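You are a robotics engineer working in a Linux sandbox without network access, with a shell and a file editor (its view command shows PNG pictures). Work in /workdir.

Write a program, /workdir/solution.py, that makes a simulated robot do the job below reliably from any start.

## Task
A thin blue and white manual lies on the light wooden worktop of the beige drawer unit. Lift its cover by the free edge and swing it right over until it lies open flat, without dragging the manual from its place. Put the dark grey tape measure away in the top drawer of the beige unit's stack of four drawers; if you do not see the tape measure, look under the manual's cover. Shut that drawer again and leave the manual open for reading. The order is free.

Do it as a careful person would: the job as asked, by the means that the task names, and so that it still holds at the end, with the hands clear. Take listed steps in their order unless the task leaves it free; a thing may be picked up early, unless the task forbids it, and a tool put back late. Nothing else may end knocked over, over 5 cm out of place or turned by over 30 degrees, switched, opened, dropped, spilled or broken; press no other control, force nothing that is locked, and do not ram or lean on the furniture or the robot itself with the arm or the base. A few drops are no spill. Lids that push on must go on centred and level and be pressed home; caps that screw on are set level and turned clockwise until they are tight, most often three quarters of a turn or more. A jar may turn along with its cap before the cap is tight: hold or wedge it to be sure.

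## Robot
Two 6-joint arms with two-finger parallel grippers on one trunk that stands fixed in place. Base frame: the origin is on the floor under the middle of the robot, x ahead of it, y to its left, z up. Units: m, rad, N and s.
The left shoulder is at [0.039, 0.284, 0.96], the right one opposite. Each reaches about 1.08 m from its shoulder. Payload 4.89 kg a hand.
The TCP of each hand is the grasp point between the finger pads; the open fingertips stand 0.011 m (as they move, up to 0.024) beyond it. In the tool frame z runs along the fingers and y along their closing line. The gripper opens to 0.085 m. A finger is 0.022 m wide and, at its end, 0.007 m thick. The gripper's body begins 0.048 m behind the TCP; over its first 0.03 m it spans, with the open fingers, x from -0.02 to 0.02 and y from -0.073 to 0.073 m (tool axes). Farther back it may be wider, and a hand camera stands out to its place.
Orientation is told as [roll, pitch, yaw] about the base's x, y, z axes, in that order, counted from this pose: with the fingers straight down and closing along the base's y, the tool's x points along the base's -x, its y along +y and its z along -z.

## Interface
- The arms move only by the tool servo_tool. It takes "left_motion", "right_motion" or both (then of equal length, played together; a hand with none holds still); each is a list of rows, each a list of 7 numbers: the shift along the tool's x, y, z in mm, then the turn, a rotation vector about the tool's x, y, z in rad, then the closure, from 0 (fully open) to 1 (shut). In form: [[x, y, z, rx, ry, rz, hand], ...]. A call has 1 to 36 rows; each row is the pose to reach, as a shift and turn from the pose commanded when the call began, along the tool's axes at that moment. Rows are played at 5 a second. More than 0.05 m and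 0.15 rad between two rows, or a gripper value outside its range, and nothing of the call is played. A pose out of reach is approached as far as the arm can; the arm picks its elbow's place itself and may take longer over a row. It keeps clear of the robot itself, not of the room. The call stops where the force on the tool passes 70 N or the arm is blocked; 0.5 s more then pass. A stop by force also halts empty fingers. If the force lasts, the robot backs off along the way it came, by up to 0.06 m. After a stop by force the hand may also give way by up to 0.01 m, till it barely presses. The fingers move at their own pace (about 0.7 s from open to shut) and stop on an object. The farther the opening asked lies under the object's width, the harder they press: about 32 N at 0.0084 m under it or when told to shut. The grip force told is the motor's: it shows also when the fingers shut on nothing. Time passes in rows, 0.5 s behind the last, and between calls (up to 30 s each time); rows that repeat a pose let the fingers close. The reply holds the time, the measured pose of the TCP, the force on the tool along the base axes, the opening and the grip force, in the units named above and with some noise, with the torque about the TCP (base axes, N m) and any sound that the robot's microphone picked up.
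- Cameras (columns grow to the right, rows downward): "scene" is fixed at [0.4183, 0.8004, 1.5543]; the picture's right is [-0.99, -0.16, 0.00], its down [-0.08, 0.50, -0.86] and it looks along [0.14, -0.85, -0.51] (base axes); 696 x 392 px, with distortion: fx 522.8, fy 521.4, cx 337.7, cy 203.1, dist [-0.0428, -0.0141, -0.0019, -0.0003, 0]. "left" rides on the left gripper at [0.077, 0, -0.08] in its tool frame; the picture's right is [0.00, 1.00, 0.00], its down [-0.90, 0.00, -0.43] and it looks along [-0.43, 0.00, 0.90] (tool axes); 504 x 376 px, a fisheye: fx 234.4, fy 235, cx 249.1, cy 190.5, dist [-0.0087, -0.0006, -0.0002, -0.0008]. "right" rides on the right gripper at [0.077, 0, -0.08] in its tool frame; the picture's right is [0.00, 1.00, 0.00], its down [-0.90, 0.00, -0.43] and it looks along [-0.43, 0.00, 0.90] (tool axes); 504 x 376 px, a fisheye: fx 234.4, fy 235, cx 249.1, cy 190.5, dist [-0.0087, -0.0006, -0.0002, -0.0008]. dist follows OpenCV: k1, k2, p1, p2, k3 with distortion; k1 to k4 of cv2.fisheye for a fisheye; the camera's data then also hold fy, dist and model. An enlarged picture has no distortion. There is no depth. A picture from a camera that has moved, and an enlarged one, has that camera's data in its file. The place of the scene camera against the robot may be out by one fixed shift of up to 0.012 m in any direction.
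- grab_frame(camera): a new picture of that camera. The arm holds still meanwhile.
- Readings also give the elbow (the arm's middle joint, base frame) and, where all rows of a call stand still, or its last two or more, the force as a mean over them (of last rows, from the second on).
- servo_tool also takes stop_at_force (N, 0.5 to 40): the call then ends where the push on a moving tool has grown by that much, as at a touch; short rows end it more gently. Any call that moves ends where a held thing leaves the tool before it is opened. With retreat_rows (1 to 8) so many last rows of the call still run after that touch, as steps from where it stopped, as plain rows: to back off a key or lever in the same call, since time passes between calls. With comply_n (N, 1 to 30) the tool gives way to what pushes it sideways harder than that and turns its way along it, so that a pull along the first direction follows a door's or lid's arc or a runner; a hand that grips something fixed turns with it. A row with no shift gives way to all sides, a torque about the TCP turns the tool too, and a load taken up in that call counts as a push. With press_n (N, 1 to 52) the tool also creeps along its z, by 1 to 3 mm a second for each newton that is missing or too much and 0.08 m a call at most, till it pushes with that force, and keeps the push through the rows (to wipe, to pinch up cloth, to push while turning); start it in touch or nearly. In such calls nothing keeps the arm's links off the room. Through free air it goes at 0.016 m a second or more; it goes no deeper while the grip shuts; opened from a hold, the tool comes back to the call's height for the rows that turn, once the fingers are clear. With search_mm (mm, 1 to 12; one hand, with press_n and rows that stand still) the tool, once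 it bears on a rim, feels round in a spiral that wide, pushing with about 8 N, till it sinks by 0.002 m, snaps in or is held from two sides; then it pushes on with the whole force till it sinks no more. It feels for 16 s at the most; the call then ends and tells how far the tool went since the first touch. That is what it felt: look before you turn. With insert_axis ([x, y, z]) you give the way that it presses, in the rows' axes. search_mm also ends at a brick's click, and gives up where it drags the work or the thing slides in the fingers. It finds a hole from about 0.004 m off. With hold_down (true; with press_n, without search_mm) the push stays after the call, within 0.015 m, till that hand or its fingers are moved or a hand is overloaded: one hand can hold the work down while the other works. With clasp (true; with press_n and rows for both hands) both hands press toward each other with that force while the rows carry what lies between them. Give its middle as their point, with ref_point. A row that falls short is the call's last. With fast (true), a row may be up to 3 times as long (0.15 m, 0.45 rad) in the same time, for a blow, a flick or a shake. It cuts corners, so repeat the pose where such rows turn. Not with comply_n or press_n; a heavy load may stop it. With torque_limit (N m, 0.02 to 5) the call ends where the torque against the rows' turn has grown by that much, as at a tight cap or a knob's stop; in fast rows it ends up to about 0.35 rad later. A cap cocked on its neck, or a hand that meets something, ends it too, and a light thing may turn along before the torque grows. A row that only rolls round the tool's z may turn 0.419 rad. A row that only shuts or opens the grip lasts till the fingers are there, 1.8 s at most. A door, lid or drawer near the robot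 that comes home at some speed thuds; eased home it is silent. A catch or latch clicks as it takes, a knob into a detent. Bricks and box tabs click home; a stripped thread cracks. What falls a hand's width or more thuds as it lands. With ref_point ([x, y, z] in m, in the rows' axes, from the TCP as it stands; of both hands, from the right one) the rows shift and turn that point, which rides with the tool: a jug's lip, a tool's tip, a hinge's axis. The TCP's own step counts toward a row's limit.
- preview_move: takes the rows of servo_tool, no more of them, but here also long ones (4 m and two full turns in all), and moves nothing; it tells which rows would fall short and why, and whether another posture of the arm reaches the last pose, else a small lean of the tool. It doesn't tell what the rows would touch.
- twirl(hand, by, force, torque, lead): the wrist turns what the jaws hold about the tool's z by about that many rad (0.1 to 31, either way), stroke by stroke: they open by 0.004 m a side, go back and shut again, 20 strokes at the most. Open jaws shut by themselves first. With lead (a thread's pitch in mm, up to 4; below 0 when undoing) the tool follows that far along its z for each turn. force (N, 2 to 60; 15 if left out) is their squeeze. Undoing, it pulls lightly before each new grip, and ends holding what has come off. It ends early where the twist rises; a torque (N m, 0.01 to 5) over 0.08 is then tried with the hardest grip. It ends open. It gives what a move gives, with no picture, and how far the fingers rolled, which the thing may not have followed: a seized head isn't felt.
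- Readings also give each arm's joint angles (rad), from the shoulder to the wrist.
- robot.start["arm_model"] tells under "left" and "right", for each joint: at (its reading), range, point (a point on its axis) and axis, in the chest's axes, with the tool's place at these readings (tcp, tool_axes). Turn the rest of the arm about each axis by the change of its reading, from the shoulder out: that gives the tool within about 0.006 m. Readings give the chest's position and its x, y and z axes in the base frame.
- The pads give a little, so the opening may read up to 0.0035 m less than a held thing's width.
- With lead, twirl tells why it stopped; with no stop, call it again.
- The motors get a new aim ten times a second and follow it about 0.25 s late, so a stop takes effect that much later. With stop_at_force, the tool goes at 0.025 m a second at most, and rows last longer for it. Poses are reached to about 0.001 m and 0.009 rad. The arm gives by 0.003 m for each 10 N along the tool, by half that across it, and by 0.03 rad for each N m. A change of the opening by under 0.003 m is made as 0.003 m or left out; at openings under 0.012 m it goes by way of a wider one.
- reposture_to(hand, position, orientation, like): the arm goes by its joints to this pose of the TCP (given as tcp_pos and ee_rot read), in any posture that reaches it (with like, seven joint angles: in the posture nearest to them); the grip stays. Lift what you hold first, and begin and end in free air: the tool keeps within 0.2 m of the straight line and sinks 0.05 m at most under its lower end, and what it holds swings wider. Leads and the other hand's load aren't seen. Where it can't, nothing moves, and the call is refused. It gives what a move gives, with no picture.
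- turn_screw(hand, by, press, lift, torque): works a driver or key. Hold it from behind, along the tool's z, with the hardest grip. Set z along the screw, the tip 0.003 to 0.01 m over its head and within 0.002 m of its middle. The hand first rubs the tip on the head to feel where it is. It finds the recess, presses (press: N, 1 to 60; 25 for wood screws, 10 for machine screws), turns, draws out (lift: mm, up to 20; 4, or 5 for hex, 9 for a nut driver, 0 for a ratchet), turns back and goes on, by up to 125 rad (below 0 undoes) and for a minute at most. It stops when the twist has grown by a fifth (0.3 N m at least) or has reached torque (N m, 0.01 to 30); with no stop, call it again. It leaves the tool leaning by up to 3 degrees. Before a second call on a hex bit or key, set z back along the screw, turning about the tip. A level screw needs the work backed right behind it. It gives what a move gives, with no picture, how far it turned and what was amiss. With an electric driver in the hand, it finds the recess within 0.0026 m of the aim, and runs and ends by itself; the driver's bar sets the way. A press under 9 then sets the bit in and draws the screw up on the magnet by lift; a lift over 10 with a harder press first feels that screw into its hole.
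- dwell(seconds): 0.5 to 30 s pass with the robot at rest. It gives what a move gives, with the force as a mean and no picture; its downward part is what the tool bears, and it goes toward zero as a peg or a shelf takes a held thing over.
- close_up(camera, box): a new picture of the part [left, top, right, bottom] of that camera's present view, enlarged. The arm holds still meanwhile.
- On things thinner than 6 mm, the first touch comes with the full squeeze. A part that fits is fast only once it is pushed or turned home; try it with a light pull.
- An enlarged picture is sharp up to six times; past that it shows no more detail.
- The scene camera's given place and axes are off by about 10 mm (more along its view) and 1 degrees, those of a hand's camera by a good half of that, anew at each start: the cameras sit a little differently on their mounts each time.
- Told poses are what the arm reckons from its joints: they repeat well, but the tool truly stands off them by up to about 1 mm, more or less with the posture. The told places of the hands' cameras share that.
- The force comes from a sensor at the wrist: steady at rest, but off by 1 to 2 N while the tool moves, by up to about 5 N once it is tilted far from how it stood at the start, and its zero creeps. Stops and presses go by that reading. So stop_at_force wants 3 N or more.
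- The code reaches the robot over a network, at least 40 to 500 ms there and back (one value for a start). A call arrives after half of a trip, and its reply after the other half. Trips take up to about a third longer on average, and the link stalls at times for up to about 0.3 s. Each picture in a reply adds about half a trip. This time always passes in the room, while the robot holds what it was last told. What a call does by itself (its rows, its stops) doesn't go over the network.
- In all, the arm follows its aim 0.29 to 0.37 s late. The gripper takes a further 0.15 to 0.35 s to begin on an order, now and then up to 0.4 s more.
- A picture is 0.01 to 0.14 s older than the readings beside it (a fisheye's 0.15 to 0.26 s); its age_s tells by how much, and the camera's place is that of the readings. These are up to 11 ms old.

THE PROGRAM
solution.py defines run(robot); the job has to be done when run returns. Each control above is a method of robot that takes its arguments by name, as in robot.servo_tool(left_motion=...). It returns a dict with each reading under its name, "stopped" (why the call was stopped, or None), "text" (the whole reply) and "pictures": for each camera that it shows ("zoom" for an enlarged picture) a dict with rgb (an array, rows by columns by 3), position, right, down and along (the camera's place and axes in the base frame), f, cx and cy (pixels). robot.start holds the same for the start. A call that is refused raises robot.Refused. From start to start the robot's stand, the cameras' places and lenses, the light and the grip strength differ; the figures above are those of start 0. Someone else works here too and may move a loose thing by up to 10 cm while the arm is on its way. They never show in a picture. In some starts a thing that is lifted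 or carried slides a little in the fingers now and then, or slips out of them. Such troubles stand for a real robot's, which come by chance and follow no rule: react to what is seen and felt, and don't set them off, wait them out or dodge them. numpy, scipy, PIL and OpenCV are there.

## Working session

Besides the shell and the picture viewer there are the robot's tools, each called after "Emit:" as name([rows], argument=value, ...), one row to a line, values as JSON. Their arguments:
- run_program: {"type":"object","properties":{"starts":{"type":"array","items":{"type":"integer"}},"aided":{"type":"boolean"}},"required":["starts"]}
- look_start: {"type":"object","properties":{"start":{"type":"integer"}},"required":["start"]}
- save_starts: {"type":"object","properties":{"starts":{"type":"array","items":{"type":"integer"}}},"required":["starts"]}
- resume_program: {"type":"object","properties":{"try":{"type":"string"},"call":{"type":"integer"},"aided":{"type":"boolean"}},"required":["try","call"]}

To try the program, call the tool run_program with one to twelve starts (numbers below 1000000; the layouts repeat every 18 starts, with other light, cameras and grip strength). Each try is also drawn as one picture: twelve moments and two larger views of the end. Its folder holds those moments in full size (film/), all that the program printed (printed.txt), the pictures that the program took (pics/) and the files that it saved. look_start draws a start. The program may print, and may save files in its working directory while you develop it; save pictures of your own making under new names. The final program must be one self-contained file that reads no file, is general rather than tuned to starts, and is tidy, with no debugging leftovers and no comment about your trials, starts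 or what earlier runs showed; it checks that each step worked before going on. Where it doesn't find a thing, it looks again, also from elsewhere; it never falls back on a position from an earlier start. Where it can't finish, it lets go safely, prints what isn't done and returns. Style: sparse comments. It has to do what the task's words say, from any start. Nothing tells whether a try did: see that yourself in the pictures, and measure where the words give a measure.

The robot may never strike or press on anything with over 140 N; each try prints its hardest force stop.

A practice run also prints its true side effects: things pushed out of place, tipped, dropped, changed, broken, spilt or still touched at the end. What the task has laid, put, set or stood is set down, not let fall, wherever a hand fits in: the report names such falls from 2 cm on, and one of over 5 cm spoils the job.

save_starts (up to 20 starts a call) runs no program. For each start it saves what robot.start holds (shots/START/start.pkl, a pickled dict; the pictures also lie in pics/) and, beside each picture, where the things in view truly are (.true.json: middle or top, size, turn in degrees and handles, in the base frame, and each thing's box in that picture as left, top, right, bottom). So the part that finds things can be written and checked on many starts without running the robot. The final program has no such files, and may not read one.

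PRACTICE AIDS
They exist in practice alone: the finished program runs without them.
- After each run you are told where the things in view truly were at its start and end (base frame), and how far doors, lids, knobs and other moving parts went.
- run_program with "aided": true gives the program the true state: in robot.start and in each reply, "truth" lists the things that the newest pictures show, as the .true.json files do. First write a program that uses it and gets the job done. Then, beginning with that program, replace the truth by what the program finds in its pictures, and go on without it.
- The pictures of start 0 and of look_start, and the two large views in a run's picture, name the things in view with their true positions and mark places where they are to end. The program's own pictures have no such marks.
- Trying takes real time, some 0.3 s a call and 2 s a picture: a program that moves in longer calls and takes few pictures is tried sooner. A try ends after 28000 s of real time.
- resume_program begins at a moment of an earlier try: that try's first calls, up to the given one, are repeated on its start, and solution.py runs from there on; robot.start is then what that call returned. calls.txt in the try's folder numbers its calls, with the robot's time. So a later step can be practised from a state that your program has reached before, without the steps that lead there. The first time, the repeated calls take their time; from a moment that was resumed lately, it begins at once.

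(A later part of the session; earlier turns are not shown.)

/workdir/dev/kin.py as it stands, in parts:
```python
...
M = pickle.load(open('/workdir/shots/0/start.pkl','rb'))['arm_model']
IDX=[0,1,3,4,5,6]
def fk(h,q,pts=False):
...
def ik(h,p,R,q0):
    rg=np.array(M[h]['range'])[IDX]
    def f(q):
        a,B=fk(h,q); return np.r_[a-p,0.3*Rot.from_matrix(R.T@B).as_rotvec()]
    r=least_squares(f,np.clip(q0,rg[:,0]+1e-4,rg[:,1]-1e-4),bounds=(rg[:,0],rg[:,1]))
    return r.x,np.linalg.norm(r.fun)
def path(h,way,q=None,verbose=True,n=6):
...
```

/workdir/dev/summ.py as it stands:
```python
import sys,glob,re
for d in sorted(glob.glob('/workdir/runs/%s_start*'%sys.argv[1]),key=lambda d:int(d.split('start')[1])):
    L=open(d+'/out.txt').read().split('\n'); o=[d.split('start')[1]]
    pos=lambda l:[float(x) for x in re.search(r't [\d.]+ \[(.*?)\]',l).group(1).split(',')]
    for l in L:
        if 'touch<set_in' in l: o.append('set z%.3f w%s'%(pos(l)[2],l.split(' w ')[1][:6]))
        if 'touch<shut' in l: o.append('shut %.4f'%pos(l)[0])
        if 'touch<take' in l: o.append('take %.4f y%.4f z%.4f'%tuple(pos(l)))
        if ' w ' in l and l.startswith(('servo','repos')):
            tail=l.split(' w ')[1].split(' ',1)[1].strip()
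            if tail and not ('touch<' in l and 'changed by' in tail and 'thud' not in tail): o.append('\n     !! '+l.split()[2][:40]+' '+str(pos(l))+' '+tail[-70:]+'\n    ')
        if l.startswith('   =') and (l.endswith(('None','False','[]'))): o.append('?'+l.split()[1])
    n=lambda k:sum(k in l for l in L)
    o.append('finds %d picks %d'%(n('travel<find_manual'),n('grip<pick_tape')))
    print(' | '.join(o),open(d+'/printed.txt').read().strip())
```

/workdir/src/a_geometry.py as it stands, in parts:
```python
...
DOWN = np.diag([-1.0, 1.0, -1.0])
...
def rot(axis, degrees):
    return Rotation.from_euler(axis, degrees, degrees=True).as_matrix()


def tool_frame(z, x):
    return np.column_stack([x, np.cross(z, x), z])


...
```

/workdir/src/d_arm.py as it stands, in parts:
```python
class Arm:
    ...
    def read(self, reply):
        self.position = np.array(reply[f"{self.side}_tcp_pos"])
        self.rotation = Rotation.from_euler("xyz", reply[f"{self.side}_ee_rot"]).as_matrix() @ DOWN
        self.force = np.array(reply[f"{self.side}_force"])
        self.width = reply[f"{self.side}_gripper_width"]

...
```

Emit:
run_program(starts=[36,37,38,39,40,41,42,43,44,45])

```text
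start 36: the program ran to its end; ended at 176 s after 110 calls; force stops 0; side effects: none; picture: runs/015_start36/film.png
truly, at the start (base frame, m): manual cover middle [0.88, 0.139, 0.924], turned to 32.7 degrees (shut 0.0, open 178.0); beige unit top drawer middle [0.902, -0.161, 0.742], slid to 0.0 (shut 0.0, open 0.4); tape measure middle [0.888, 0.155, 0.899], turned 0.0 degrees
truly, at the end (base frame, m): manual cover middle [0.88, 0.003, 0.888], turned to 178.0 degrees (shut 0.0, open 178.0); beige unit top drawer middle [0.902, -0.161, 0.742], slid to -0.0 (shut 0.0, open 0.4); tape measure middle [0.863, -0.271, 0.728], turned 0.0 degrees; spanner middle [0.783, -0.258, 0.716], turned -90.0 degrees; spanner middle [0.782, -0.045, 0.716], turned -88.0 degrees; spanner middle [0.825, -0.055, 0.716], turned -92.0 degrees; spanner middle [0.869, -0.06, 0.716], turned -90.0 degrees; spanner middle [0.916, -0.076, 0.716], turned -89.0 degrees; beige unit second drawer middle [0.904, -0.161, 0.606], slid to 0.0 (shut 0.0, open 0.4)
truly, parts that move: manual cover turns from 0 (shut) to 178 (open) degrees: 32.7 at the start, 32.7 to 178 on the way, 178 at the end; beige unit top drawer slides from 0 (shut) to 400 (open) mm: 0 at the start, 0 to 275.2 on the way, -0 at the end; beige unit wide drawer slides from 0 (shut) to 400 (open) mm: 0 at the start, 0 to 0 on the way, 0 at the end; lower left rack third row third drawer slides from 0 (shut) to 122 (open) mm: -0 at the start, -0 to -0 on the way, -0 at the end; lower left rack second row third drawer slides from 0 (shut) to 122 (open) mm: 0 at the start, 0 to 0 on the way, 0 at the end; lower left rack top row third drawer slides from 0 (shut) to 122 (open) mm: -0 at the start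, -0 to -0 on the way, -0 at the end; lower left rack bottom row third drawer slides from 0 (shut) to 122 (open) mm: 0 at the start, 0 to 0 on the way, 0 at the end; lower right rack third row first drawer slides from 0 (shut) to 122 (open) mm: -0 at the start, -0 to -0 on the way, -0 at the end

start 37: the program ran to its end; ended at 188 s after 110 calls; force stops 0; side effects: none; picture: runs/015_start37/film.png
truly, at the start (base frame, m): manual cover middle [0.93, 0.189, 0.924], turned to 32.7 degrees (shut 0.0, open 178.0); beige unit top drawer middle [0.952, -0.111, 0.742], slid to 0.0 (shut 0.0, open 0.4); tape measure middle [0.938, 0.205, 0.899], turned 0.0 degrees
truly, at the end (base frame, m): manual cover middle [0.931, 0.052, 0.888], turned to 178.0 degrees (shut 0.0, open 178.0); beige unit top drawer middle [0.952, -0.111, 0.742], slid to -0.0 (shut 0.0, open 0.4); tape measure middle [0.915, -0.218, 0.728], turned 0.0 degrees; spanner middle [0.875, -0.005, 0.716], turned -92.0 degrees; spanner middle [0.919, -0.01, 0.716], turned -90.0 degrees; spanner middle [0.966, -0.026, 0.716], turned -89.0 degrees; beige unit second drawer middle [0.954, -0.111, 0.606], slid to 0.0 (shut 0.0, open 0.4)
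truly, parts that move: manual cover turns from 0 (shut) to 178 (open) degrees: 32.7 at the start, 32.7 to 178 on the way, 178 at the end; beige unit top drawer slides from 0 (shut) to 400 (open) mm: 0 at the start, 0 to 276.1 on the way, -0 at the end; beige unit wide drawer slides from 0 (shut) to 400 (open) mm: 0 at the start, 0 to 0 on the way, 0 at the end; lower left rack third row third drawer slides from 0 (shut) to 122 (open) mm: -0 at the start, -0 to -0 on the way, -0 at the end; lower left rack second row third drawer slides from 0 (shut) to 122 (open) mm: 0 at the start, 0 to 0 on the way, 0 at the end; lower left rack top row third drawer slides from 0 (shut) to 122 (open) mm: -0 at the start, -0 to -0 on the way, -0 at the end; lower left rack bottom row third drawer slides from 0 (shut) to 122 (open) mm: 0 at the start, 0 to 0 on the way, 0 at the end; lower right rack third row first drawer slides from 0 (shut) to 122 (open) mm: -0 at the start, -0 to -0 on the way, -0 at the end

start 38: the program ran to its end; ended at 168 s after 110 calls; force stops 0; side effects: none; picture: runs/015_start38/film.png
truly, at the start (base frame, m): manual cover middle [0.93, 0.139, 0.924], turned to 32.7 degrees (shut 0.0, open 178.0); beige unit top drawer middle [0.952, -0.161, 0.742], slid to 0.0 (shut 0.0, open 0.4); tape measure middle [0.938, 0.155, 0.899], turned 0.0 degrees
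truly, at the end (base frame, m): manual cover middle [0.93, 0.001, 0.888], turned to 178.0 degrees (shut 0.0, open 178.0); beige unit top drawer middle [0.952, -0.161, 0.742], slid to -0.0 (shut 0.0, open 0.4); tape measure middle [0.912, -0.268, 0.728], turned 0.0 degrees; spanner middle [0.875, -0.055, 0.716], turned -92.0 degrees; spanner middle [0.919, -0.06, 0.716], turned -90.0 degrees; spanner middle [0.966, -0.076, 0.716], turned -89.0 degrees; beige unit second drawer middle [0.954, -0.161, 0.606], slid to 0.0 (shut 0.0, open 0.4)
truly, parts that move: manual cover turns from 0 (shut) to 178 (open) degrees: 32.7 at the start, 32.7 to 178 on the way, 178 at the end; beige unit top drawer slides from 0 (shut) to 400 (open) mm: 0 at the start, 0 to 276.6 on the way, -0 at the end; beige unit wide drawer slides from 0 (shut) to 400 (open) mm: 0 at the start, 0 to 0 on the way, 0 at the end; lower left rack third row third drawer slides from 0 (shut) to 122 (open) mm: -0 at the start, -0 to -0 on the way, -0 at the end; lower left rack second row third drawer slides from 0 (shut) to 122 (open) mm: 0 at the start, 0 to 0 on the way, 0 at the end; lower left rack top row third drawer slides from 0 (shut) to 122 (open) mm: -0 at the start, -0 to -0 on the way, -0 at the end; lower left rack bottom row third drawer slides from 0 (shut) to 122 (open) mm: 0 at the start, 0 to 0 on the way, 0 at the end; lower right rack third row first drawer slides from 0 (shut) to 122 (open) mm: -0 at the start, -0 to -0 on the way, -0 at the end

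start 39: the program ran to its end; ended at 184 s after 110 calls; force stops 0; side effects: none; picture: runs/015_start39/film.png
truly, at the start (base frame, m): manual cover middle [0.88, 0.139, 0.924], turned to 32.7 degrees (shut 0.0, open 178.0); beige unit top drawer middle [0.902, -0.161, 0.742], slid to 0.0 (shut 0.0, open 0.4); tape measure middle [0.888, 0.155, 0.899], turned 0.0 degrees
truly, at the end (base frame, m): manual cover middle [0.88, 0.003, 0.888], turned to 178.0 degrees (shut 0.0, open 178.0); beige unit top drawer middle [0.902, -0.161, 0.742], slid to -0.0 (shut 0.0, open 0.4); tape measure middle [0.862, -0.27, 0.728], turned 0.0 degrees; spanner middle [0.825, -0.055, 0.716], turned -92.0 degrees; spanner middle [0.869, -0.06, 0.716], turned -90.0 degrees; spanner middle [0.916, -0.076, 0.716], turned -89.0 degrees; beige unit second drawer middle [0.904, -0.161, 0.606], slid to 0.0 (shut 0.0, open 0.4)
truly, parts that move: manual cover turns from 0 (shut) to 178 (open) degrees: 32.7 at the start, 32.7 to 178 on the way, 178 at the end; beige unit top drawer slides from 0 (shut) to 400 (open) mm: 0 at the start, 0 to 275.1 on the way, -0 at the end; beige unit wide drawer slides from 0 (shut) to 400 (open) mm: 0 at the start, 0 to 0 on the way, 0 at the end; lower left rack third row third drawer slides from 0 (shut) to 122 (open) mm: -0 at the start, -0 to -0 on the way, -0 at the end; lower left rack second row third drawer slides from 0 (shut) to 122 (open) mm: 0 at the start, 0 to 0 on the way, 0 at the end; lower left rack top row third drawer slides from 0 (shut) to 122 (open) mm: -0 at the start, -0 to -0 on the way, -0 at the end; lower left rack bottom row third drawer slides from 0 (shut) to 122 (open) mm: 0 at the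 start, 0 to 0 on the way, 0 at the end; lower right rack second row first drawer slides from 0 (shut) to 122 (open) mm: -0 at the start, -0 to -0 on the way, -0 at the end

start 40: the program ran to its end; ended at 171 s after 110 calls; force stops 0; side effects: none; picture: runs/015_start40/film.png
truly, at the start (base frame, m): manual cover middle [0.93, 0.189, 0.924], turned to 32.7 degrees (shut 0.0, open 178.0); beige unit top drawer middle [0.952, -0.111, 0.742], slid to 0.0 (shut 0.0, open 0.4); tape measure middle [0.938, 0.205, 0.899], turned 0.0 degrees
truly, at the end (base frame, m): manual cover middle [0.93, 0.053, 0.888], turned to 178.0 degrees (shut 0.0, open 178.0); beige unit top drawer middle [0.952, -0.111, 0.742], slid to -0.0 (shut 0.0, open 0.4); tape measure middle [0.913, -0.217, 0.728], turned 0.0 degrees; spanner middle [0.875, -0.005, 0.716], turned -92.0 degrees; spanner middle [0.919, -0.01, 0.716], turned -90.0 degrees; spanner middle [0.966, -0.026, 0.716], turned -89.0 degrees; beige unit second drawer middle [0.954, -0.111, 0.606], slid to 0.0 (shut 0.0, open 0.4)
truly, parts that move: manual cover turns from 0 (shut) to 178 (open) degrees: 32.7 at the start, 32.7 to 178 on the way, 178 at the end; beige unit top drawer slides from 0 (shut) to 400 (open) mm: 0 at the start, 0 to 276.4 on the way, -0 at the end; beige unit wide drawer slides from 0 (shut) to 400 (open) mm: 0 at the start, 0 to 0 on the way, 0 at the end; lower left rack third row third drawer slides from 0 (shut) to 122 (open) mm: -0 at the start, -0 to -0 on the way, -0 at the end; lower left rack second row third drawer slides from 0 (shut) to 122 (open) mm: 0 at the start, 0 to 0 on the way, 0 at the end; lower left rack top row third drawer slides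 from 0 (shut) to 122 (open) mm: -0 at the start, -0 to -0 on the way, -0 at the end; lower left rack bottom row third drawer slides from 0 (shut) to 122 (open) mm: 0 at the start, 0 to 0 on the way, 0 at the end; lower right rack third row first drawer slides from 0 (shut) to 122 (open) mm: -0 at the start, -0 to -0 on the way, -0 at the end

start 41: the program ran to its end; ended at 175 s after 110 calls; force stops 0; side effects: none; picture: runs/015_start41/film.png
truly, at the start (base frame, m): manual cover middle [0.93, 0.139, 0.924], turned to 32.7 degrees (shut 0.0, open 178.0); beige unit top drawer middle [0.952, -0.161, 0.742], slid to 0.0 (shut 0.0, open 0.4); tape measure middle [0.938, 0.155, 0.899], turned 0.0 degrees
truly, at the end (base frame, m): manual cover middle [0.93, 0.002, 0.888], turned to 178.0 degrees (shut 0.0, open 178.0); beige unit top drawer middle [0.952, -0.161, 0.742], slid to -0.0 (shut 0.0, open 0.4); tape measure middle [0.913, -0.274, 0.728], turned 0.0 degrees; spanner middle [0.832, -0.045, 0.716], turned -88.0 degrees; spanner middle [0.875, -0.055, 0.716], turned -92.0 degrees; spanner middle [0.919, -0.06, 0.716], turned -90.0 degrees; spanner middle [0.966, -0.076, 0.716], turned -89.0 degrees; beige unit second drawer middle [0.954, -0.161, 0.606], slid to 0.0 (shut 0.0, open 0.4)
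truly, parts that move: manual cover turns from 0 (shut) to 178 (open) degrees: 32.7 at the start, 32.7 to 178 on the way, 178 at the end; beige unit top drawer slides from 0 (shut) to 400 (open) mm: 0 at the start, 0 to 275.7 on the way, -0 at the end; beige unit wide drawer slides from 0 (shut) to 400 (open) mm: 0 at the start, 0 to 0 on the way, 0 at the end; lower left rack third row third drawer slides from 0 (shut) to 122 (open) mm: -0 at the start, -0 to -0 on the way, -0 at the end; lower left rack second row third drawer slides from 0 (shut) to 122 (open) mm: 0 at the start, 0 to 0 on the way, 0 at the end; lower left rack top row third drawer slides from 0 (shut) to 122 (open) mm: -0 at the start, -0 to -0 on the way, -0 at the end; lower left rack bottom row third drawer slides from 0 (shut) to 122 (open) mm: 0 at the start, 0 to 0 on the way, 0 at the end; lower right rack third row first drawer slides from 0 (shut) to 122 (open) mm: -0 at the start, -0 to -0 on the way, -0 at the end

start 42: the program ran to its end; ended at 183 s after 110 calls; force stops 0; side effects: none; picture: runs/015_start42/film.png
truly, at the start (base frame, m): manual cover middle [0.88, 0.139, 0.924], turned to 32.7 degrees (shut 0.0, open 178.0); beige unit top drawer middle [0.902, -0.161, 0.742], slid to 0.0 (shut 0.0, open 0.4); tape measure middle [0.888, 0.155, 0.899], turned 0.0 degrees
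truly, at the end (base frame, m): manual cover middle [0.88, 0.003, 0.888], turned to 178.0 degrees (shut 0.0, open 178.0); beige unit top drawer middle [0.902, -0.161, 0.742], slid to -0.0 (shut 0.0, open 0.4); tape measure middle [0.863, -0.269, 0.728], turned 0.0 degrees; spanner middle [0.825, -0.055, 0.716], turned -92.0 degrees; spanner middle [0.869, -0.06, 0.716], turned -90.0 degrees; spanner middle [0.916, -0.076, 0.716], turned -89.0 degrees; beige unit second drawer middle [0.904, -0.161, 0.606], slid to 0.0 (shut 0.0, open 0.4)
truly, parts that move: manual cover turns from 0 (shut) to 178 (open) degrees: 32.7 at the start, 32.7 to 178 on the way, 178 at the end; beige unit top drawer slides from 0 (shut) to 400 (open) mm: 0 at the start, 0 to 275.6 on the way, -0 at the end; beige unit wide drawer slides from 0 (shut) to 400 (open) mm: 0 at the start, 0 to 0 on the way, 0 at the end; lower left rack third row third drawer slides from 0 (shut) to 122 (open) mm: -0 at the start, -0 to -0 on the way, -0 at the end; lower left rack second row third drawer slides from 0 (shut) to 122 (open) mm: 0 at the start, 0 to 0 on the way, 0 at the end; lower left rack top row third drawer slides from 0 (shut) to 122 (open) mm: -0 at the start, -0 to -0 on the way, -0 at the end; lower left rack bottom row third drawer slides from 0 (shut) to 122 (open) mm: 0 at the start, 0 to 0 on the way, 0 at the end; lower right rack third row first drawer slides from 0 (shut) to 122 (open) mm: -0 at the start, -0 to -0 on the way, -0 at the end

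start 43: the program ran to its end; ended at 178 s after 110 calls; force stops 0; side effects: none; picture: runs/015_start43/film.png
truly, at the start (base frame, m): manual cover middle [0.93, 0.189, 0.924], turned to 32.7 degrees (shut 0.0, open 178.0); beige unit top drawer middle [0.952, -0.111, 0.742], slid to 0.0 (shut 0.0, open 0.4); tape measure middle [0.938, 0.205, 0.899], turned 0.0 degrees
truly, at the end (base frame, m): manual cover middle [0.93, 0.05, 0.888], turned to 178.0 degrees (shut 0.0, open 178.0); beige unit top drawer middle [0.952, -0.111, 0.742], slid to -0.0 (shut 0.0, open 0.4); tape measure middle [0.912, -0.221, 0.728], turned 0.0 degrees; spanner middle [0.875, -0.005, 0.716], turned -92.0 degrees; spanner middle [0.919, -0.01, 0.716], turned -90.0 degrees; spanner middle [0.966, -0.026, 0.716], turned -89.0 degrees; beige unit second drawer middle [0.954, -0.111, 0.606], slid to 0.0 (shut 0.0, open 0.4)
truly, parts that move: manual cover turns from 0 (shut) to 178 (open) degrees: 32.7 at the start, 32.7 to 178 on the way, 178 at the end; beige unit top drawer slides from 0 (shut) to 400 (open) mm: 0 at the start, 0 to 276.2 on the way, -0 at the end; beige unit wide drawer slides from 0 (shut) to 400 (open) mm: 0 at the start, 0 to 0 on the way, 0 at the end; lower left rack third row third drawer slides from 0 (shut) to 122 (open) mm: -0 at the start, -0 to -0 on the way, -0 at the end; lower left rack second row third drawer slides from 0 (shut) to 122 (open) mm: 0 at the start, 0 to 0 on the way, 0 at the end; lower left rack top row third drawer slides from 0 (shut) to 122 (open) mm: -0 at the start, -0 to -0 on the way, -0 at the end; lower right rack third row first drawer slides from 0 (shut) to 122 (open) mm: -0 at the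 start, -0 to -0 on the way, -0 at the end; lower left rack bottom row third drawer slides from 0 (shut) to 122 (open) mm: 0 at the start, 0 to 0 on the way, 0 at the end

start 44: the program ran to its end; ended at 199 s after 110 calls; force stops 0; side effects: none; picture: runs/015_start44/film.png
truly, at the start (base frame, m): manual cover middle [0.93, 0.139, 0.924], turned to 32.7 degrees (shut 0.0, open 178.0); beige unit top drawer middle [0.952, -0.161, 0.742], slid to 0.0 (shut 0.0, open 0.4); tape measure middle [0.938, 0.155, 0.899], turned 0.0 degrees
truly, at the end (base frame, m): manual cover middle [0.93, 0.001, 0.888], turned to 178.0 degrees (shut 0.0, open 178.0); beige unit top drawer middle [0.952, -0.161, 0.742], slid to -0.0 (shut 0.0, open 0.4); tape measure middle [0.912, -0.27, 0.728], turned 0.0 degrees; spanner middle [0.832, -0.045, 0.716], turned -88.0 degrees; spanner middle [0.875, -0.055, 0.716], turned -92.0 degrees; spanner middle [0.919, -0.06, 0.716], turned -90.0 degrees; spanner middle [0.966, -0.076, 0.716], turned -89.0 degrees; beige unit second drawer middle [0.954, -0.161, 0.606], slid to 0.0 (shut 0.0, open 0.4)
truly, parts that move: manual cover turns from 0 (shut) to 178 (open) degrees: 32.7 at the start, 32.7 to 178 on the way, 178 at the end; beige unit top drawer slides from 0 (shut) to 400 (open) mm: 0 at the start, 0 to 276.1 on the way, -0 at the end; beige unit wide drawer slides from 0 (shut) to 400 (open) mm: 0 at the start, 0 to 0 on the way, 0 at the end; lower left rack third row third drawer slides from 0 (shut) to 122 (open) mm: -0 at the start, -0 to -0 on the way, -0 at the end; lower left rack second row third drawer slides from 0 (shut) to 122 (open) mm: 0 at the start, 0 to 0 on the way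, 0 at the end; lower left rack top row third drawer slides from 0 (shut) to 122 (open) mm: -0 at the start, -0 to -0 on the way, -0 at the end; lower left rack bottom row third drawer slides from 0 (shut) to 122 (open) mm: 0 at the start, 0 to 0 on the way, 0 at the end; lower right rack third row first drawer slides from 0 (shut) to 122 (open) mm: -0 at the start, -0 to -0 on the way, -0 at the end

start 45: the program ran to its end; ended at 53 s after 42 calls; force stops 0; side effects: none; picture: runs/015_start45/film.png
truly, at the start (base frame, m): manual cover middle [0.88, 0.139, 0.924], turned to 32.7 degrees (shut 0.0, open 178.0); beige unit top drawer middle [0.902, -0.161, 0.742], slid to 0.0 (shut 0.0, open 0.4); tape measure middle [0.888, 0.155, 0.899], turned 0.0 degrees
truly, at the end (base frame, m): manual cover middle [0.881, -0.002, 0.888], turned to 178.0 degrees (shut 0.0, open 178.0); beige unit top drawer middle [0.902, -0.161, 0.742], slid to 0.0 (shut 0.0, open 0.4); tape measure middle [0.888, 0.151, 0.899], turned 0.0 degrees
truly, parts that move: manual cover turns from 0 (shut) to 178 (open) degrees: 32.7 at the start, 32.7 to 178 on the way, 178 at the end; beige unit top drawer slides from 0 (shut) to 400 (open) mm: 0 at the start, 0 to 0 on the way, 0 at the end; beige unit wide drawer slides from 0 (shut) to 400 (open) mm: 0 at the start, 0 to 0 on the way, 0 at the end; lower left rack third row third drawer slides from 0 (shut) to 122 (open) mm: -0 at the start, -0 to -0 on the way, -0 at the end; lower left rack second row third drawer slides from 0 (shut) to 122 (open) mm: 0 at the start, 0 to 0 on the way, 0 at the end; lower left rack top row third drawer slides from 0 (shut) to 122 (open) mm: -0 at the start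, -0 to -0 on the way, -0 at the end; lower left rack bottom row third drawer slides from 0 (shut) to 122 (open) mm: 0 at the start, 0 to 0 on the way, 0 at the end; lower right rack third row first drawer slides from 0 (shut) to 122 (open) mm: -0 at the start, -0 to -0 on the way, -0 at the end
Not done: putting the tape measure away: it found no way there; nothing moved
```

```bash
cd /workdir && python3 dev/summ.py 015; cat runs/015_start45/out.txt | cut -c1-220; cat dev/kin.py; for d in runs/015_start*; do grep -h "^repos" $d/out.txt | cut -c1-150; grep -h "= worktop_front" $d/out.txt; done
```

```text
36 | take 0.6775 y-0.1610 z0.7870 | take 0.6761 y-0.1885 z0.7869 | set z0.738 w0.06 s | shut 0.6777 | finds 0 picks 1 
37 | take 0.7273 y-0.1109 z0.7865 | take 0.7259 y-0.1379 z0.7875 | set z0.738 w0.0598 | shut 0.7275 | finds 0 picks 1 
38 | take 0.7273 y-0.1580 z0.7860 | take 0.7263 y-0.1875 z0.7868 | set z0.739 w0.06 s | shut 0.7273 | finds 0 picks 1 
39 | take 0.6776 y-0.1594 z0.7873 | take 0.6762 y-0.1872 z0.7885 | set z0.746 w0.0601 | shut 0.6777 | finds 0 picks 1 
40 | take 0.7275 y-0.1103 z0.7865 | take 0.7259 y-0.1379 z0.7871 | set z0.752 w0.0602 | shut 0.7276 | finds 0 picks 1 
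41 | take 0.7275 y-0.1599 z0.7868 | take 0.7255 y-0.1882 z0.7878 | set z0.739 w0.0602 | shut 0.7275 | finds 0 picks 1 
42 | take 0.6779 y-0.1604 z0.7880 | take 0.6767 y-0.1879 z0.7880 | set z0.738 w0.06 s | shut 0.6777 | finds 0 picks 1 
43 | take 0.7272 y-0.1096 z0.7861 | take 0.7258 y-0.1378 z0.7868 | set z0.739 w0.06 s | shut 0.7277 | finds 0 picks 1 
44 | take 0.7275 y-0.1595 z0.7870 | take 0.7258 y-0.1882 z0.7872 | set z0.739 w0.0602 | shut 0.7276 | finds 0 picks 1 
45 | finds 0 picks 0 Not done: putting the tape measure away: it found no way there; nothing moved
previ left can_reach<look_from<find_manual<open_manual every row is in reach
servo left move<travel<look_from<find_manual<open_manual t 1.6 [0.5197, 0.2199, 1.1999] rot [0.003, -0.26, 0.0] F [-0.2, -0.9, -0.7] w 0.0852  
grab_ left look<look_from<find_manual<open_manual 0
close left zoom<find_manual<open_manual 1
   = spot_manual [ 0.888   0.071   0.8902 -0.0392 31.9875]
   = fit_manual [ 0.8781  0.0728  0.8978 -0.3596 32.5326] [0. 0. 0. 0. 0. 0.] 0.89375
previ left can_reach<look_from<measure_manual<find_manual<open_manual every row is in reach
servo left move<travel<look_from<measure_manual<find_manual t 6.1 [0.7582, 0.0544, 1.0986] rot [0.276, -0.339, -0.096] F [-0.2, -1.2, -0.2] w 0.0852  
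grab_ left look<look_from<measure_manual<find_manual<open_manual 2
close left zoom<measure_manual<find_manual<open_manual 3
previ left can_reach<look_from<measure_manual<find_manual<open_manual every row is in reach
servo left move<travel<look_from<measure_manual<find_manual t 9.1 [0.7682, 0.1352, 1.1098] rot [0.002, -0.265, -0.7] F [0.0, -0.8, -0.6] w 0.0852  
grab_ left look<look_from<measure_manual<find_manual<open_manual 4
close left zoom<measure_manual<find_manual<open_manual 5
previ left can_reach<look_from<measure_manual<find_manual<open_manual every row is in reach
servo left move<travel<look_from<measure_manual<find_manual t 13.5 [0.7791, 0.2143, 1.0782] rot [-0.744, -0.327, 0.291] F [0.0, -3.1, -2.2] w 0.0852  
grab_ left look<look_from<measure_manual<find_manual<open_manual 6
close left zoom<measure_manual<find_manual<open_manual 7
   = fit_manual [ 0.8803  0.0758  0.8839  0.179  32.2326] [-0.0002 -0.0056  0.0091  0.0027  0.0034 -0.0075] 0.84375
servo left move<travel<pinch_cover<open_manual t 16.9 [0.7994, 0.2444, 0.9906] rot [-1.072, -0.274, 0.459] F [-0.1, -4.2, -4.1] w 0.042  
grab_ left look<pinch_cover<open_manual 8
   = lies_in_place True
servo left move<pinch_cover<open_manual t 20.5 [0.8294, 0.1985, 0.9624] rot [-1.073, -0.265, 0.458] F [-0.4, -3.9, -4.1] w 0.042  
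servo left move<pinch_cover<open_manual t 24.0 [0.8294, 0.1984, 0.962] rot [-1.07, -0.269, 0.457] F [-0.5, -4.0, -4.1] w 0.002  
servo left move<swing_cover<open_manual t 29.6 [0.8308, 0.0027, 1.0112] rot [0.583, -0.445, -0.274] F [-0.3, -0.8, -2.8] w 0.002  
servo left move<grip<swing_cover<open_manual t 31.5 [0.8308, 0.0024, 1.0119] rot [0.583, -0.445, -0.276] F [-0.2, -1.5, -1.5] w 0.0168  
servo left move<swing_cover<open_manual t 37.1 [0.8308, -0.0299, 0.9235] rot [0.583, -0.447, -0.276] F [-0.2, -1.3, -0.8] w 0.0852  
servo left move<swing_cover<open_manual t 39.4 [0.8308, -0.0549, 0.9238] rot [0.583, -0.447, -0.276] F [-0.3, -1.4, -1.5] w 0.0852  
servo left move<travel<swing_cover<open_manual t 40.9 [0.8009, -0.0547, 1.0242] rot [0.581, -0.449, -0.276] F [0.4, -1.9, -1.6] w 0.0852  
previ left can_reach<look_from<lies_open<open_manual every row is in reach
servo left move<travel<look_from<lies_open<open_manual t 42.9 [0.8205, 0.1051, 1.0842] rot [0.003, -0.264, -0.005] F [0.2, -0.7, -0.5] w 0.0852  
grab_ left look<look_from<lies_open<open_manual 9
close left zoom<lies_open<open_manual 10
   = fit_manual [  0.8809   0.0727   0.8864   0.3731 177.9275] [-0.0002 -0.0056  0.0091  0.0027  0.0034 -0.0075] 1.0
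previ left can_reach<look_from<find_tape<stow_tape every row is in reach
servo left move<travel<look_from<find_tape<stow_tape t 44.9 [0.8202, 0.1159, 1.084] rot [0.0, -0.256, 0.006] F [0.0, -0.8, -0.6] w 0.0852  
grab_ left look<look_from<find_tape<stow_tape 11
   = spot_tape [array([0.8801, 0.1518, 0.9139])]
close left zoom<find_tape<stow_tape 12
   = measure_tape [0.8786 0.151  0.9133]
   = worktop_front [0.6951 0.1482 0.8809] 0.4999999999999999
previ right can_reach<look_from<find_handle<open_drawer<stow_tape every row is in reach
servo right move<travel<look_from<find_handle<open_drawer t 47.5 [0.4201, -0.1999, 1.1504] rot [0.003, -0.262, -0.001] F [0.5, 0.4, -0.1] w 0.0852  
grab_ right look<look_from<find_handle<open_drawer<stow_tape 13
   = stack_top_handle [ 0.6978 -0.1638  0.7639]
previ left can_reach<look_from<lies_open<leave_manual every row is in reach
servo left move<travel<look_from<lies_open<leave_manual t 49.2 [0.8206, 0.1058, 1.0845] rot [0.002, -0.256, 0.006] F [0.7, -0.7, -1.0] w 0.0852  
grab_ left look<look_from<lies_open<leave_manual 14
close left zoom<lies_open<leave_manual 15
   = fit_manual [  0.8806   0.072    0.8867   0.3803 177.7191] [-0.0002 -0.0056  0.0091  0.0027  0.0034 -0.0075] 1.0
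servo left move<travel<leave_manual t 52.7 [0.5196, 0.2213, 1.1986] rot [-0.002, -0.267, -0.003] F [0.4, -1.2, -0.7] w 0.0852  
import numpy as np, pickle
from scipy.spatial.transform import Rotation as Rot
from scipy.optimize import least_squares
M = pickle.load(open('/workdir/shots/0/start.pkl','rb'))['arm_model']
IDX=[0,1,3,4,5,6]
def fk(h,q,pts=False):
    m=M[h]; R=np.eye(3); t=np.zeros(3); P=[]
    for i,qi in zip(IDX,q):
        a=np.array(m['axis'][i]); a=a/np.linalg.norm(a); p=np.array(m['point'][i])
        P.append(R@p+t+[0,0,.96])
        Ri=Rot.from_rotvec(a*(qi-m['at'][i])).as_matrix()
        t=t+R@(p-Ri@p); R=R@Ri
    p=R@np.array(m['tcp'])+t+[0,0,.96]; Q=R@np.array(m['tool_axes']).T
    return (p,Q,np.array(P)) if pts else (p,Q)
def home(h): return np.array(M[h]['at'])[IDX]
def ik(h,p,R,q0):
    rg=np.array(M[h]['range'])[IDX]
    def f(q):
        a,B=fk(h,q); return np.r_[a-p,0.3*Rot.from_matrix(R.T@B).as_rotvec()]
    r=least_squares(f,np.clip(q0,rg[:,0]+1e-4,rg[:,1]-1e-4),bounds=(rg[:,0],rg[:,1]))
    return r.x,np.linalg.norm(r.fun)
def path(h,way,q=None,verbose=True,n=6):
    q=home(h) if q is None else q
    p,R=fk(h,q); worst=0
    for w,W in way:
        w=np.array(w,float); rv=Rot.from_matrix(R.T@W).as_rotvec(); big=0
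        for i in range(1,n+1):
            qn,e=ik(h,p+(w-p)*i/n,R@Rot.from_rotvec(rv*i/n).as_matrix(),q); big=max(big,np.abs(qn-q).max()); q=qn; worst=max(worst,e)
        p,R=w,W
        if verbose:
            P=fk(h,q,True)[2]
            print(w.round(3),'err %.4f'%e,'q',q.round(2),'dq %.2f'%big,'elbow',P[2].round(2),'w1',P[3].round(2),'w2',P[4].round(2),'w3',P[5].round(2))
    return q,worst
repos right reposture<open_drawer<stow_tape t 50.3 [0.5001, -0.2003, 1.0502] rot [1.571, -0.005, -1.569] F [3.0, -2.9, 5.7] w 0.0852  
   = worktop_front [0.6912 0.151  0.88  ] 0.09999999999999964
repos right reposture<open_drawer<stow_tape t 54.1 [0.5004, -0.1996, 1.0497] rot [1.571, -0.002, -1.569] F [5.3, 1.9, -1.3] w 0.0853  
   = worktop_front [0.7398 0.1996 0.8806] -0.1000000000000002
repos right reposture<open_drawer<stow_tape t 48.8 [0.4998, -0.2005, 1.0504] rot [1.567, 0.0, -1.571] F [1.4, -0.8, -0.2] w 0.0853  
   = worktop_front [0.7432 0.1501 0.8803] -2.220446049250313e-16
repos right reposture<open_drawer<stow_tape t 53.7 [0.4995, -0.2002, 1.0499] rot [1.567, 0.0, -1.569] F [-0.5, 2.4, 1.2] w 0.0851  
   = worktop_front [0.6939 0.1502 0.8813] 0.09999999999999964
repos right reposture<open_drawer<stow_tape t 49.3 [0.4997, -0.2004, 1.0501] rot [1.576, 0.005, -1.571] F [-1.6, 2.6, 0.1] w 0.0851  
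   = worktop_front [0.7422 0.2013 0.8806] -0.1000000000000002
repos right reposture<open_drawer<stow_tape t 48.0 [0.4999, -0.2001, 1.05] rot [1.573, 0.0, -1.57] F [3.2, 0.9, 0.3] w 0.0851  
   = worktop_front [0.7384 0.1507 0.8807] -0.1000000000000002
repos right reposture<open_drawer<stow_tape t 51.1 [0.4998, -0.2006, 1.05] rot [1.572, 0.0, -1.564] F [-3.5, 0.4, 7.7] w 0.0852  
   = worktop_front [0.6901 0.1502 0.8798] 0.19999999999999973
repos right reposture<open_drawer<stow_tape t 51.6 [0.5002, -0.1996, 1.0504] rot [1.572, 0.0, -1.567] F [-1.4, -4.1, -5.3] w 0.0851  
   = worktop_front [0.7436 0.1992 0.881 ] -2.220446049250313e-16
repos right reposture<open_drawer<stow_tape t 57.3 [0.4996, -0.1998, 1.0504] rot [1.574, 0.002, -1.567] F [-1.6, -0.4, 0.3] w 0.0851  
   = worktop_front [0.7416 0.1494 0.8805] 0.09999999999999964
   = worktop_front [0.6951 0.1482 0.8809] 0.4999999999999999
```

View /workdir/runs/015_start45/film.png

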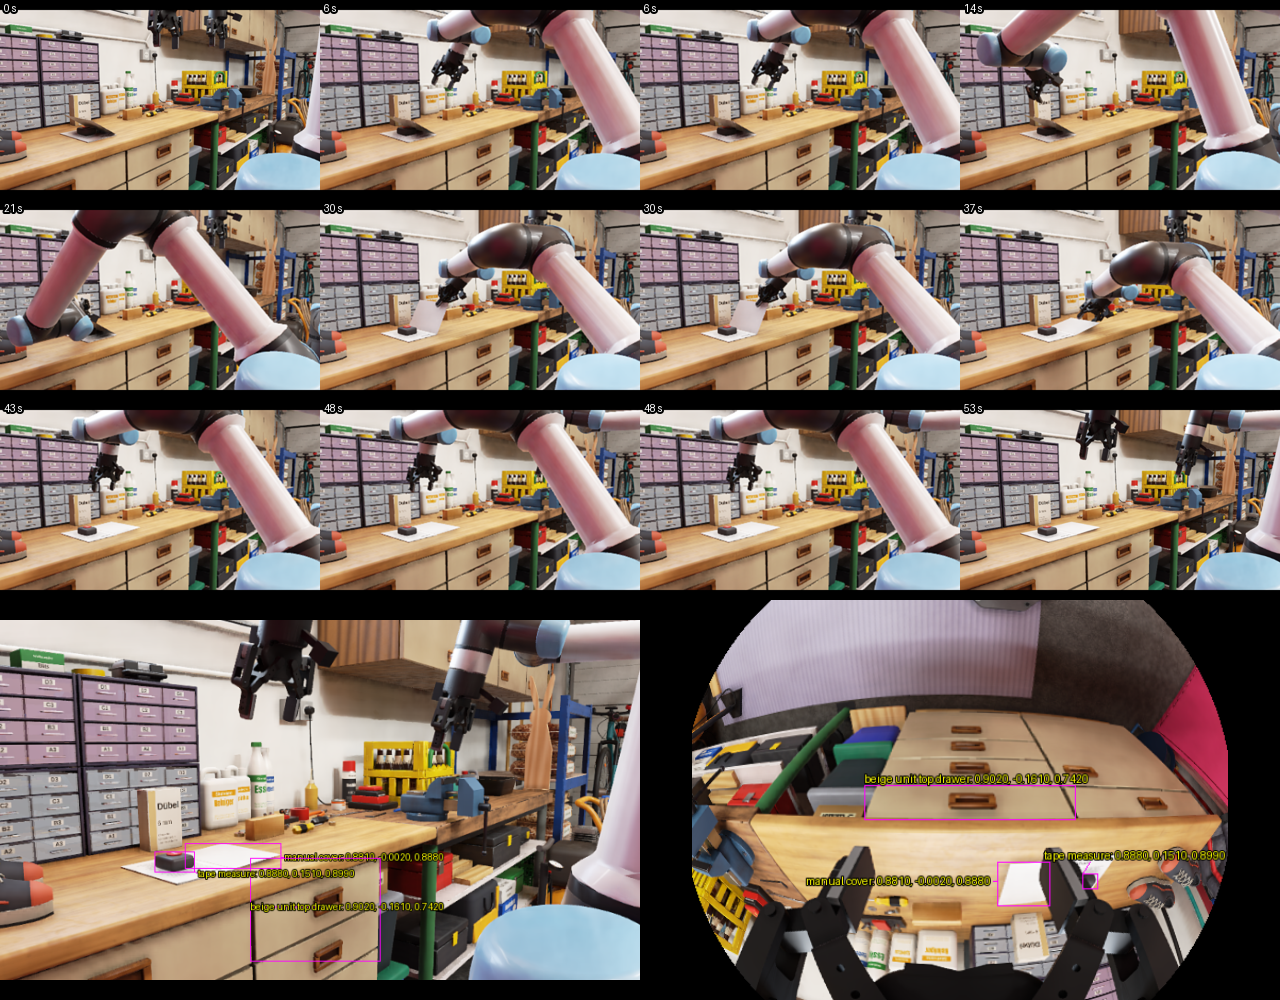

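```bash
cd /workdir && cat > /tmp/rp.py <<'EOF'
import sys; sys.path.insert(0,'/workdir/dev')
from kin import *
exec(open('/workdir/src/a_geometry.py').read())
np.set_printoptions(precision=3,suppress=True,linewidth=200)
print(np.array(M['right']['range'])[IDX])
OV=rot('y',-15)@DOWN
def chk(p0,R0,p1,R1,like,v=True):
    q0,_=path('right',[(p0,R0)],verbose=False)
    q1,e=ik('right',np.array(p1),R1,np.array(like)[IDX])
    P=np.array([fk('right',q0+(q1-q0)*s)[0] for s in np.linspace(0,1,41)])
    d=np.array(p1)-p0; t=np.clip((P-p0)@d/(d@d),0,1); dev=np.linalg.norm(P-p0-t[:,None]*d,axis=1)
    if v: print(q0,q1,e); print(P[::4])
    return dev.max(), min(p0[2],p1[2])-P[:,2].min(),e
like=[0.35, 0.1, 0.0, 2.1, 0.7, -1.9, -1.57]
for yaw in (0,.5):
    print(chk(np.array([.42,-.2,1.15]),OV,[.5,-.2,1.05],rot('z',yaw)@tool_frame(X,Y),like))
EOF
python3 /tmp/rp.py; grep -n "repost" -A3 dev/aided.py dev/base.py | head -40
```

```text
[[-2.967  2.967]
 [-1.658  1.955]
 [ 0.035  2.862]
 [-1.152  4.765]
 [-2.967  2.967]
 [-3.054  3.054]]
[ 0.266 -0.346  1.919  1.826  1.639  0.258] [ 0.368 -0.123  2.327  0.633 -1.939 -1.571] 3.5380259715800276e-15
[[ 0.42  -0.2    1.15 ]
 [ 0.363 -0.123  1.113]
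 [ 0.307 -0.055  1.112]
 [ 0.273 -0.001  1.141]
 [ 0.27   0.035  1.182]
 [ 0.3    0.052  1.218]
 [ 0.355  0.045  1.234]
 [ 0.42   0.014  1.22 ]
 [ 0.475 -0.039  1.177]
 [ 0.505 -0.113  1.115]
 [ 0.5   -0.2    1.05 ]]
(np.float64(0.28813849629518934), np.float64(1.1102230246251565e-15), np.float64(3.5380259715800276e-15))
[ 0.266 -0.346  1.919  1.826  1.639  0.258] [ 0.36  -0.128  2.33   0.632 -1.922 -1.571] 3.695014028185407e-15
[[ 0.42  -0.2    1.15 ]
 [ 0.363 -0.124  1.113]
 [ 0.308 -0.056  1.112]
 [ 0.273 -0.003  1.14 ]
 [ 0.27   0.034  1.181]
 [ 0.299  0.05   1.217]
 [ 0.354  0.044  1.232]
 [ 0.419  0.014  1.218]
 [ 0.474 -0.04   1.176]
 [ 0.505 -0.113  1.115]
 [ 0.5   -0.2    1.05 ]]
(np.float64(0.28675571633842495), np.float64(2.4424906541753444e-15), np.float64(3.695014028185407e-15))
dev/aided.py:51:    b.last = robot.reposture_to(hand='right', position=[.5, -.2, 1.05], orientation=[float(v) for v in e], like=[.35, .1, 0, 2.1, .7, -1.9, -1.57])
dev/aided.py-52-    b.move('right', [(h + [-.16, 0, 0], R1)]); look(b, 'right', 'handle0', box(h - [0, 0, .02], [.03, .13, .08]))
dev/aided.py-53-    b.move('right', [(h + [-.16, 0, 0], frame([1, 0, 0], [0, 0, 1])), (h + [-.16, 0, 0], R0)]); look(b, 'right', 'handle1', box(h - [0, 0, .02], [.03, .13, .08]))
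dev/aided.py-54-    b.move('right', [(h + [-.045, 0, 0], R0, .64)])
```

```bash
cd /workdir && cat >> /tmp/rp.py <<'EOF'
print('----')
def seg(q0,q1):
    S=[fk('right',q0+(q1-q0)*s,True) for s in np.linspace(0,1,41)]; P=np.array([s[0] for s in S]); p0,p1=P[0],P[-1]
    d=p1-p0; t=np.clip((P-p0)@d/(d@d),0,1); dev=np.linalg.norm(P-p0-t[:,None]*d,axis=1)
    return round(dev.max(),3), round(min(p0[2],p1[2])-P[:,2].min(),3), 'ymax',P[:,1].max().round(2)
q2,_=ik('right',np.array([.5,-.2,1.05]),tool_frame(X,Y),np.array(like)[IDX])
for pm,hd,roll in (([.42,-.1,1.2],60,0),([.42,-.15,1.2],60,0),([.42,-.15,1.2],50,0),([.45,-.1,1.15],60,0),([.45,-.15,1.15],45,0),([.42,-.15,1.2],50,45),([.42,-.15,1.2],50,-45),([.4,-.1,1.2],70,45),([.4,-.1,1.2],70,-45)):
    qm,e=ik('right',np.array(pm),rot('z',hd)@rot('x',roll)@tool_frame(X,Y),np.array([.2,-.2,2.1,1.,-.6,-1.]))
    print(pm,hd,roll,qm,round(e,5),'second',seg(qm,q2))
    for lo in ([0.42, -0.20, 1.15], [0.42, -0.06, 1.10], [0.42, -0.38, 1.10]):
        q0,_=path('right',[(lo,OV)],verbose=False); print('      first',seg(q0,qm))
EOF
python3 /tmp/rp.py | sed -n '/----/,$p'
```

```text
----
[0.42, -0.1, 1.2] 60 0 [-0.101 -0.39   2.097  0.136 -0.422 -1.571] 0.0 second (np.float64(0.047), np.float64(0.0), 'ymax', np.float64(-0.1))
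      first (np.float64(0.165), np.float64(0.041), 'ymax', np.float64(-0.05))
      first (np.float64(0.177), np.float64(0.031), 'ymax', np.float64(-0.02))
      first (np.float64(0.1), np.float64(0.02), 'ymax', np.float64(-0.09))
[0.42, -0.15, 1.2] 60 0 [-0.327 -0.444  2.127  0.112 -0.196 -1.571] 0.0 second (np.float64(0.052), np.float64(0.0), 'ymax', np.float64(-0.15))
      first (np.float64(0.157), np.float64(0.045), 'ymax', np.float64(-0.09))
      first (np.float64(0.152), np.float64(0.033), 'ymax', np.float64(-0.06))
      first (np.float64(0.106), np.float64(0.024), 'ymax', np.float64(-0.13))
[0.42, -0.15, 1.2] 50 0 [-0.258 -0.53   2.169  0.068 -0.44  -1.571] 0.0 second (np.float64(0.041), np.float64(0.0), 'ymax', np.float64(-0.15))
      first (np.float64(0.172), np.float64(0.039), 'ymax', np.float64(-0.07))
      first (np.float64(0.172), np.float64(0.028), 'ymax', np.float64(-0.05))
      first (np.float64(0.108), np.float64(0.02), 'ymax', np.float64(-0.12))
[0.45, -0.1, 1.15] 60 0 [-0.09  -0.275  2.154  0.309 -0.434 -1.571] 0.0 second (np.float64(0.044), np.float64(0.0), 'ymax', np.float64(-0.1))
      first (np.float64(0.171), np.float64(0.052), 'ymax', np.float64(-0.04))
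      first (np.float64(0.161), np.float64(0.043), 'ymax', np.float64(-0.02))
      first (np.float64(0.101), np.float64(0.027), 'ymax', np.float64(-0.09))
[0.45, -0.15, 1.15] 45 0 [-0.168 -0.44   2.254  0.243 -0.617 -1.571] 0.0 second (np.float64(0.03), np.float64(0.0), 'ymax', np.float64(-0.15))
      first (np.float64(0.194), np.float64(0.048), 'ymax', np.float64(-0.05))
      first (np.float64(0.17), np.float64(0.037), 'ymax', np.float64(-0.02))
      first (np.float64(0.11), np.float64(0.025), 'ymax', np.float64(-0.1))
[0.42, -0.15, 1.2] 50 45 [-0.258 -0.53   2.169  0.068 -0.44  -0.785] 0.0 second (np.float64(0.041), np.float64(0.0), 'ymax', np.float64(-0.15))
      first (np.float64(0.172), np.float64(0.039), 'ymax', np.float64(-0.07))
      first (np.float64(0.172), np.float64(0.028), 'ymax', np.float64(-0.05))
      first (np.float64(0.108), np.float64(0.02), 'ymax', np.float64(-0.12))
[0.42, -0.15, 1.2] 50 -45 [-0.259 -0.53   2.169  0.068 -0.439 -2.356] 0.0 second (np.float64(0.041), np.float64(0.0), 'ymax', np.float64(-0.15))
      first (np.float64(0.172), np.float64(0.039), 'ymax', np.float64(-0.07))
      first (np.float64(0.172), np.float64(0.028), 'ymax', np.float64(-0.05))
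      first (np.float64(0.108), np.float64(0.02), 'ymax', np.float64(-0.12))
[0.4, -0.1, 1.2] 70 45 [-0.167 -0.359  2.078  0.148 -0.182 -0.785] 0.0 second (np.float64(0.06), np.float64(0.0), 'ymax', np.float64(-0.1))
      first (np.float64(0.146), np.float64(0.046), 'ymax', np.float64(-0.07))
      first (np.float64(0.159), np.float64(0.035), 'ymax', np.float64(-0.05))
      first (np.float64(0.095), np.float64(0.023), 'ymax', np.float64(-0.1))
[0.4, -0.1, 1.2] 70 -45 [-0.167 -0.359  2.078  0.148 -0.182 -2.356] 0.0 second (np.float64(0.06), np.float64(0.0), 'ymax', np.float64(-0.1))
      first (np.float64(0.146), np.float64(0.046), 'ymax', np.float64(-0.07))
      first (np.float64(0.159), np.float64(0.035), 'ymax', np.float64(-0.05))
      first (np.float64(0.095), np.float64(0.023), 'ymax', np.float64(-0.1))
```

```bash
cd /workdir && cat >> /tmp/rp.py <<'EOF'
print('====')
RB=rot('z',55)@tool_frame(X,Y); pB=np.array([.42,-.1,1.15])
qB,e=ik('right',pB,RB,np.array([.2,-.2,2.1,1.,-.6,-1.])); print('B',qB,e)
for pA,a in (([.36,-.12,1.12],50),([.35,-.1,1.1],55),([.33,-.1,1.1],55),([.35,-.1,1.05],55)):
  for lo in ([0.42, -0.20, 1.15], [0.42, -0.06, 1.10], [0.42, -0.38, 1.10]):
    q0,_=path('right',[(lo,OV)],verbose=False)
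    qA,w=path('right',[(pA,rot('x',a)@DOWN)],q0,verbose=False); print(pA,a,qA,w<1e-6,seg(qA,qB))
for st in ([.536,-.16,.778],[.586,-.11,.778]):
    print(path('right',[(st,tool_frame(X,Y))],qB,n=12))
EOF
python3 /tmp/rp.py | sed -n '/====/,$p'
```

```text
====
B [-0.057 -0.397  2.231  0.263 -0.554 -1.571] 2.8534797003967143e-11
[0.36, -0.12, 1.12] 50 [-0.066 -0.48   2.188  1.63   0.701 -0.102] True (np.float64(0.083), np.float64(0.0), 'ymax', np.float64(-0.06))
[0.36, -0.12, 1.12] 50 [-0.066 -0.48   2.188  1.63   0.701 -0.102] True (np.float64(0.083), np.float64(0.0), 'ymax', np.float64(-0.06))
[0.36, -0.12, 1.12] 50 [-0.066 -0.48   2.188  1.63   0.701 -0.102] True (np.float64(0.083), np.float64(0.0), 'ymax', np.float64(-0.06))
[0.35, -0.1, 1.1] 55 [-0.043 -0.48   2.288  1.747  0.612 -0.074] True (np.float64(0.075), np.float64(0.0), 'ymax', np.float64(-0.06))
[0.35, -0.1, 1.1] 55 [-0.043 -0.48   2.288  1.747  0.612 -0.074] True (np.float64(0.075), np.float64(0.0), 'ymax', np.float64(-0.06))
[0.35, -0.1, 1.1] 55 [-0.043 -0.48   2.288  1.747  0.612 -0.074] True (np.float64(0.075), np.float64(0.0), 'ymax', np.float64(-0.06))
[0.33, -0.1, 1.1] 55 [-0.046 -0.543  2.315  1.706  0.612 -0.08 ] True (np.float64(0.075), np.float64(0.0), 'ymax', np.float64(-0.06))
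[0.33, -0.1, 1.1] 55 [-0.046 -0.543  2.315  1.706  0.612 -0.08 ] True (np.float64(0.075), np.float64(0.0), 'ymax', np.float64(-0.06))
[0.33, -0.1, 1.1] 55 [-0.046 -0.543  2.315  1.706  0.612 -0.08 ] True (np.float64(0.075), np.float64(0.0), 'ymax', np.float64(-0.06))
[0.35, -0.1, 1.05] 55 [-0.043 -0.429  2.397  1.907  0.612 -0.074] True (np.float64(0.074), np.float64(0.0), 'ymax', np.float64(-0.06))
[0.35, -0.1, 1.05] 55 [-0.043 -0.429  2.397  1.907  0.612 -0.074] True (np.float64(0.074), np.float64(0.0), 'ymax', np.float64(-0.06))
[0.35, -0.1, 1.05] 55 [-0.043 -0.429  2.397  1.907  0.612 -0.074] True (np.float64(0.074), np.float64(0.0), 'ymax', np.float64(-0.06))
[ 0.536 -0.16   0.778] err 0.0000 q [ 0.44  0.76  2.3   1.49 -2.02 -1.57] dq 0.13 elbow [ 0.32 -0.29  1.27] w1 [ 0.35 -0.27  0.88] w2 [ 0.29 -0.16  0.88] w3 [ 0.39 -0.16  0.78]
(array([ 0.445,  0.758,  2.305,  1.492, -2.015, -1.571]), np.float64(3.810844243414427e-13))
[ 0.586 -0.11   0.778] err 0.0000 q [ 0.5   0.79  2.1   1.32 -2.08 -1.57] dq 0.14 elbow [ 0.32 -0.27  1.26] w1 [ 0.41 -0.22  0.88] w2 [ 0.34 -0.11  0.88] w3 [ 0.44 -0.11  0.78]
(array([ 0.505,  0.793,  2.102,  1.325, -2.075, -1.571]), np.float64(1.754005166274776e-13))
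```

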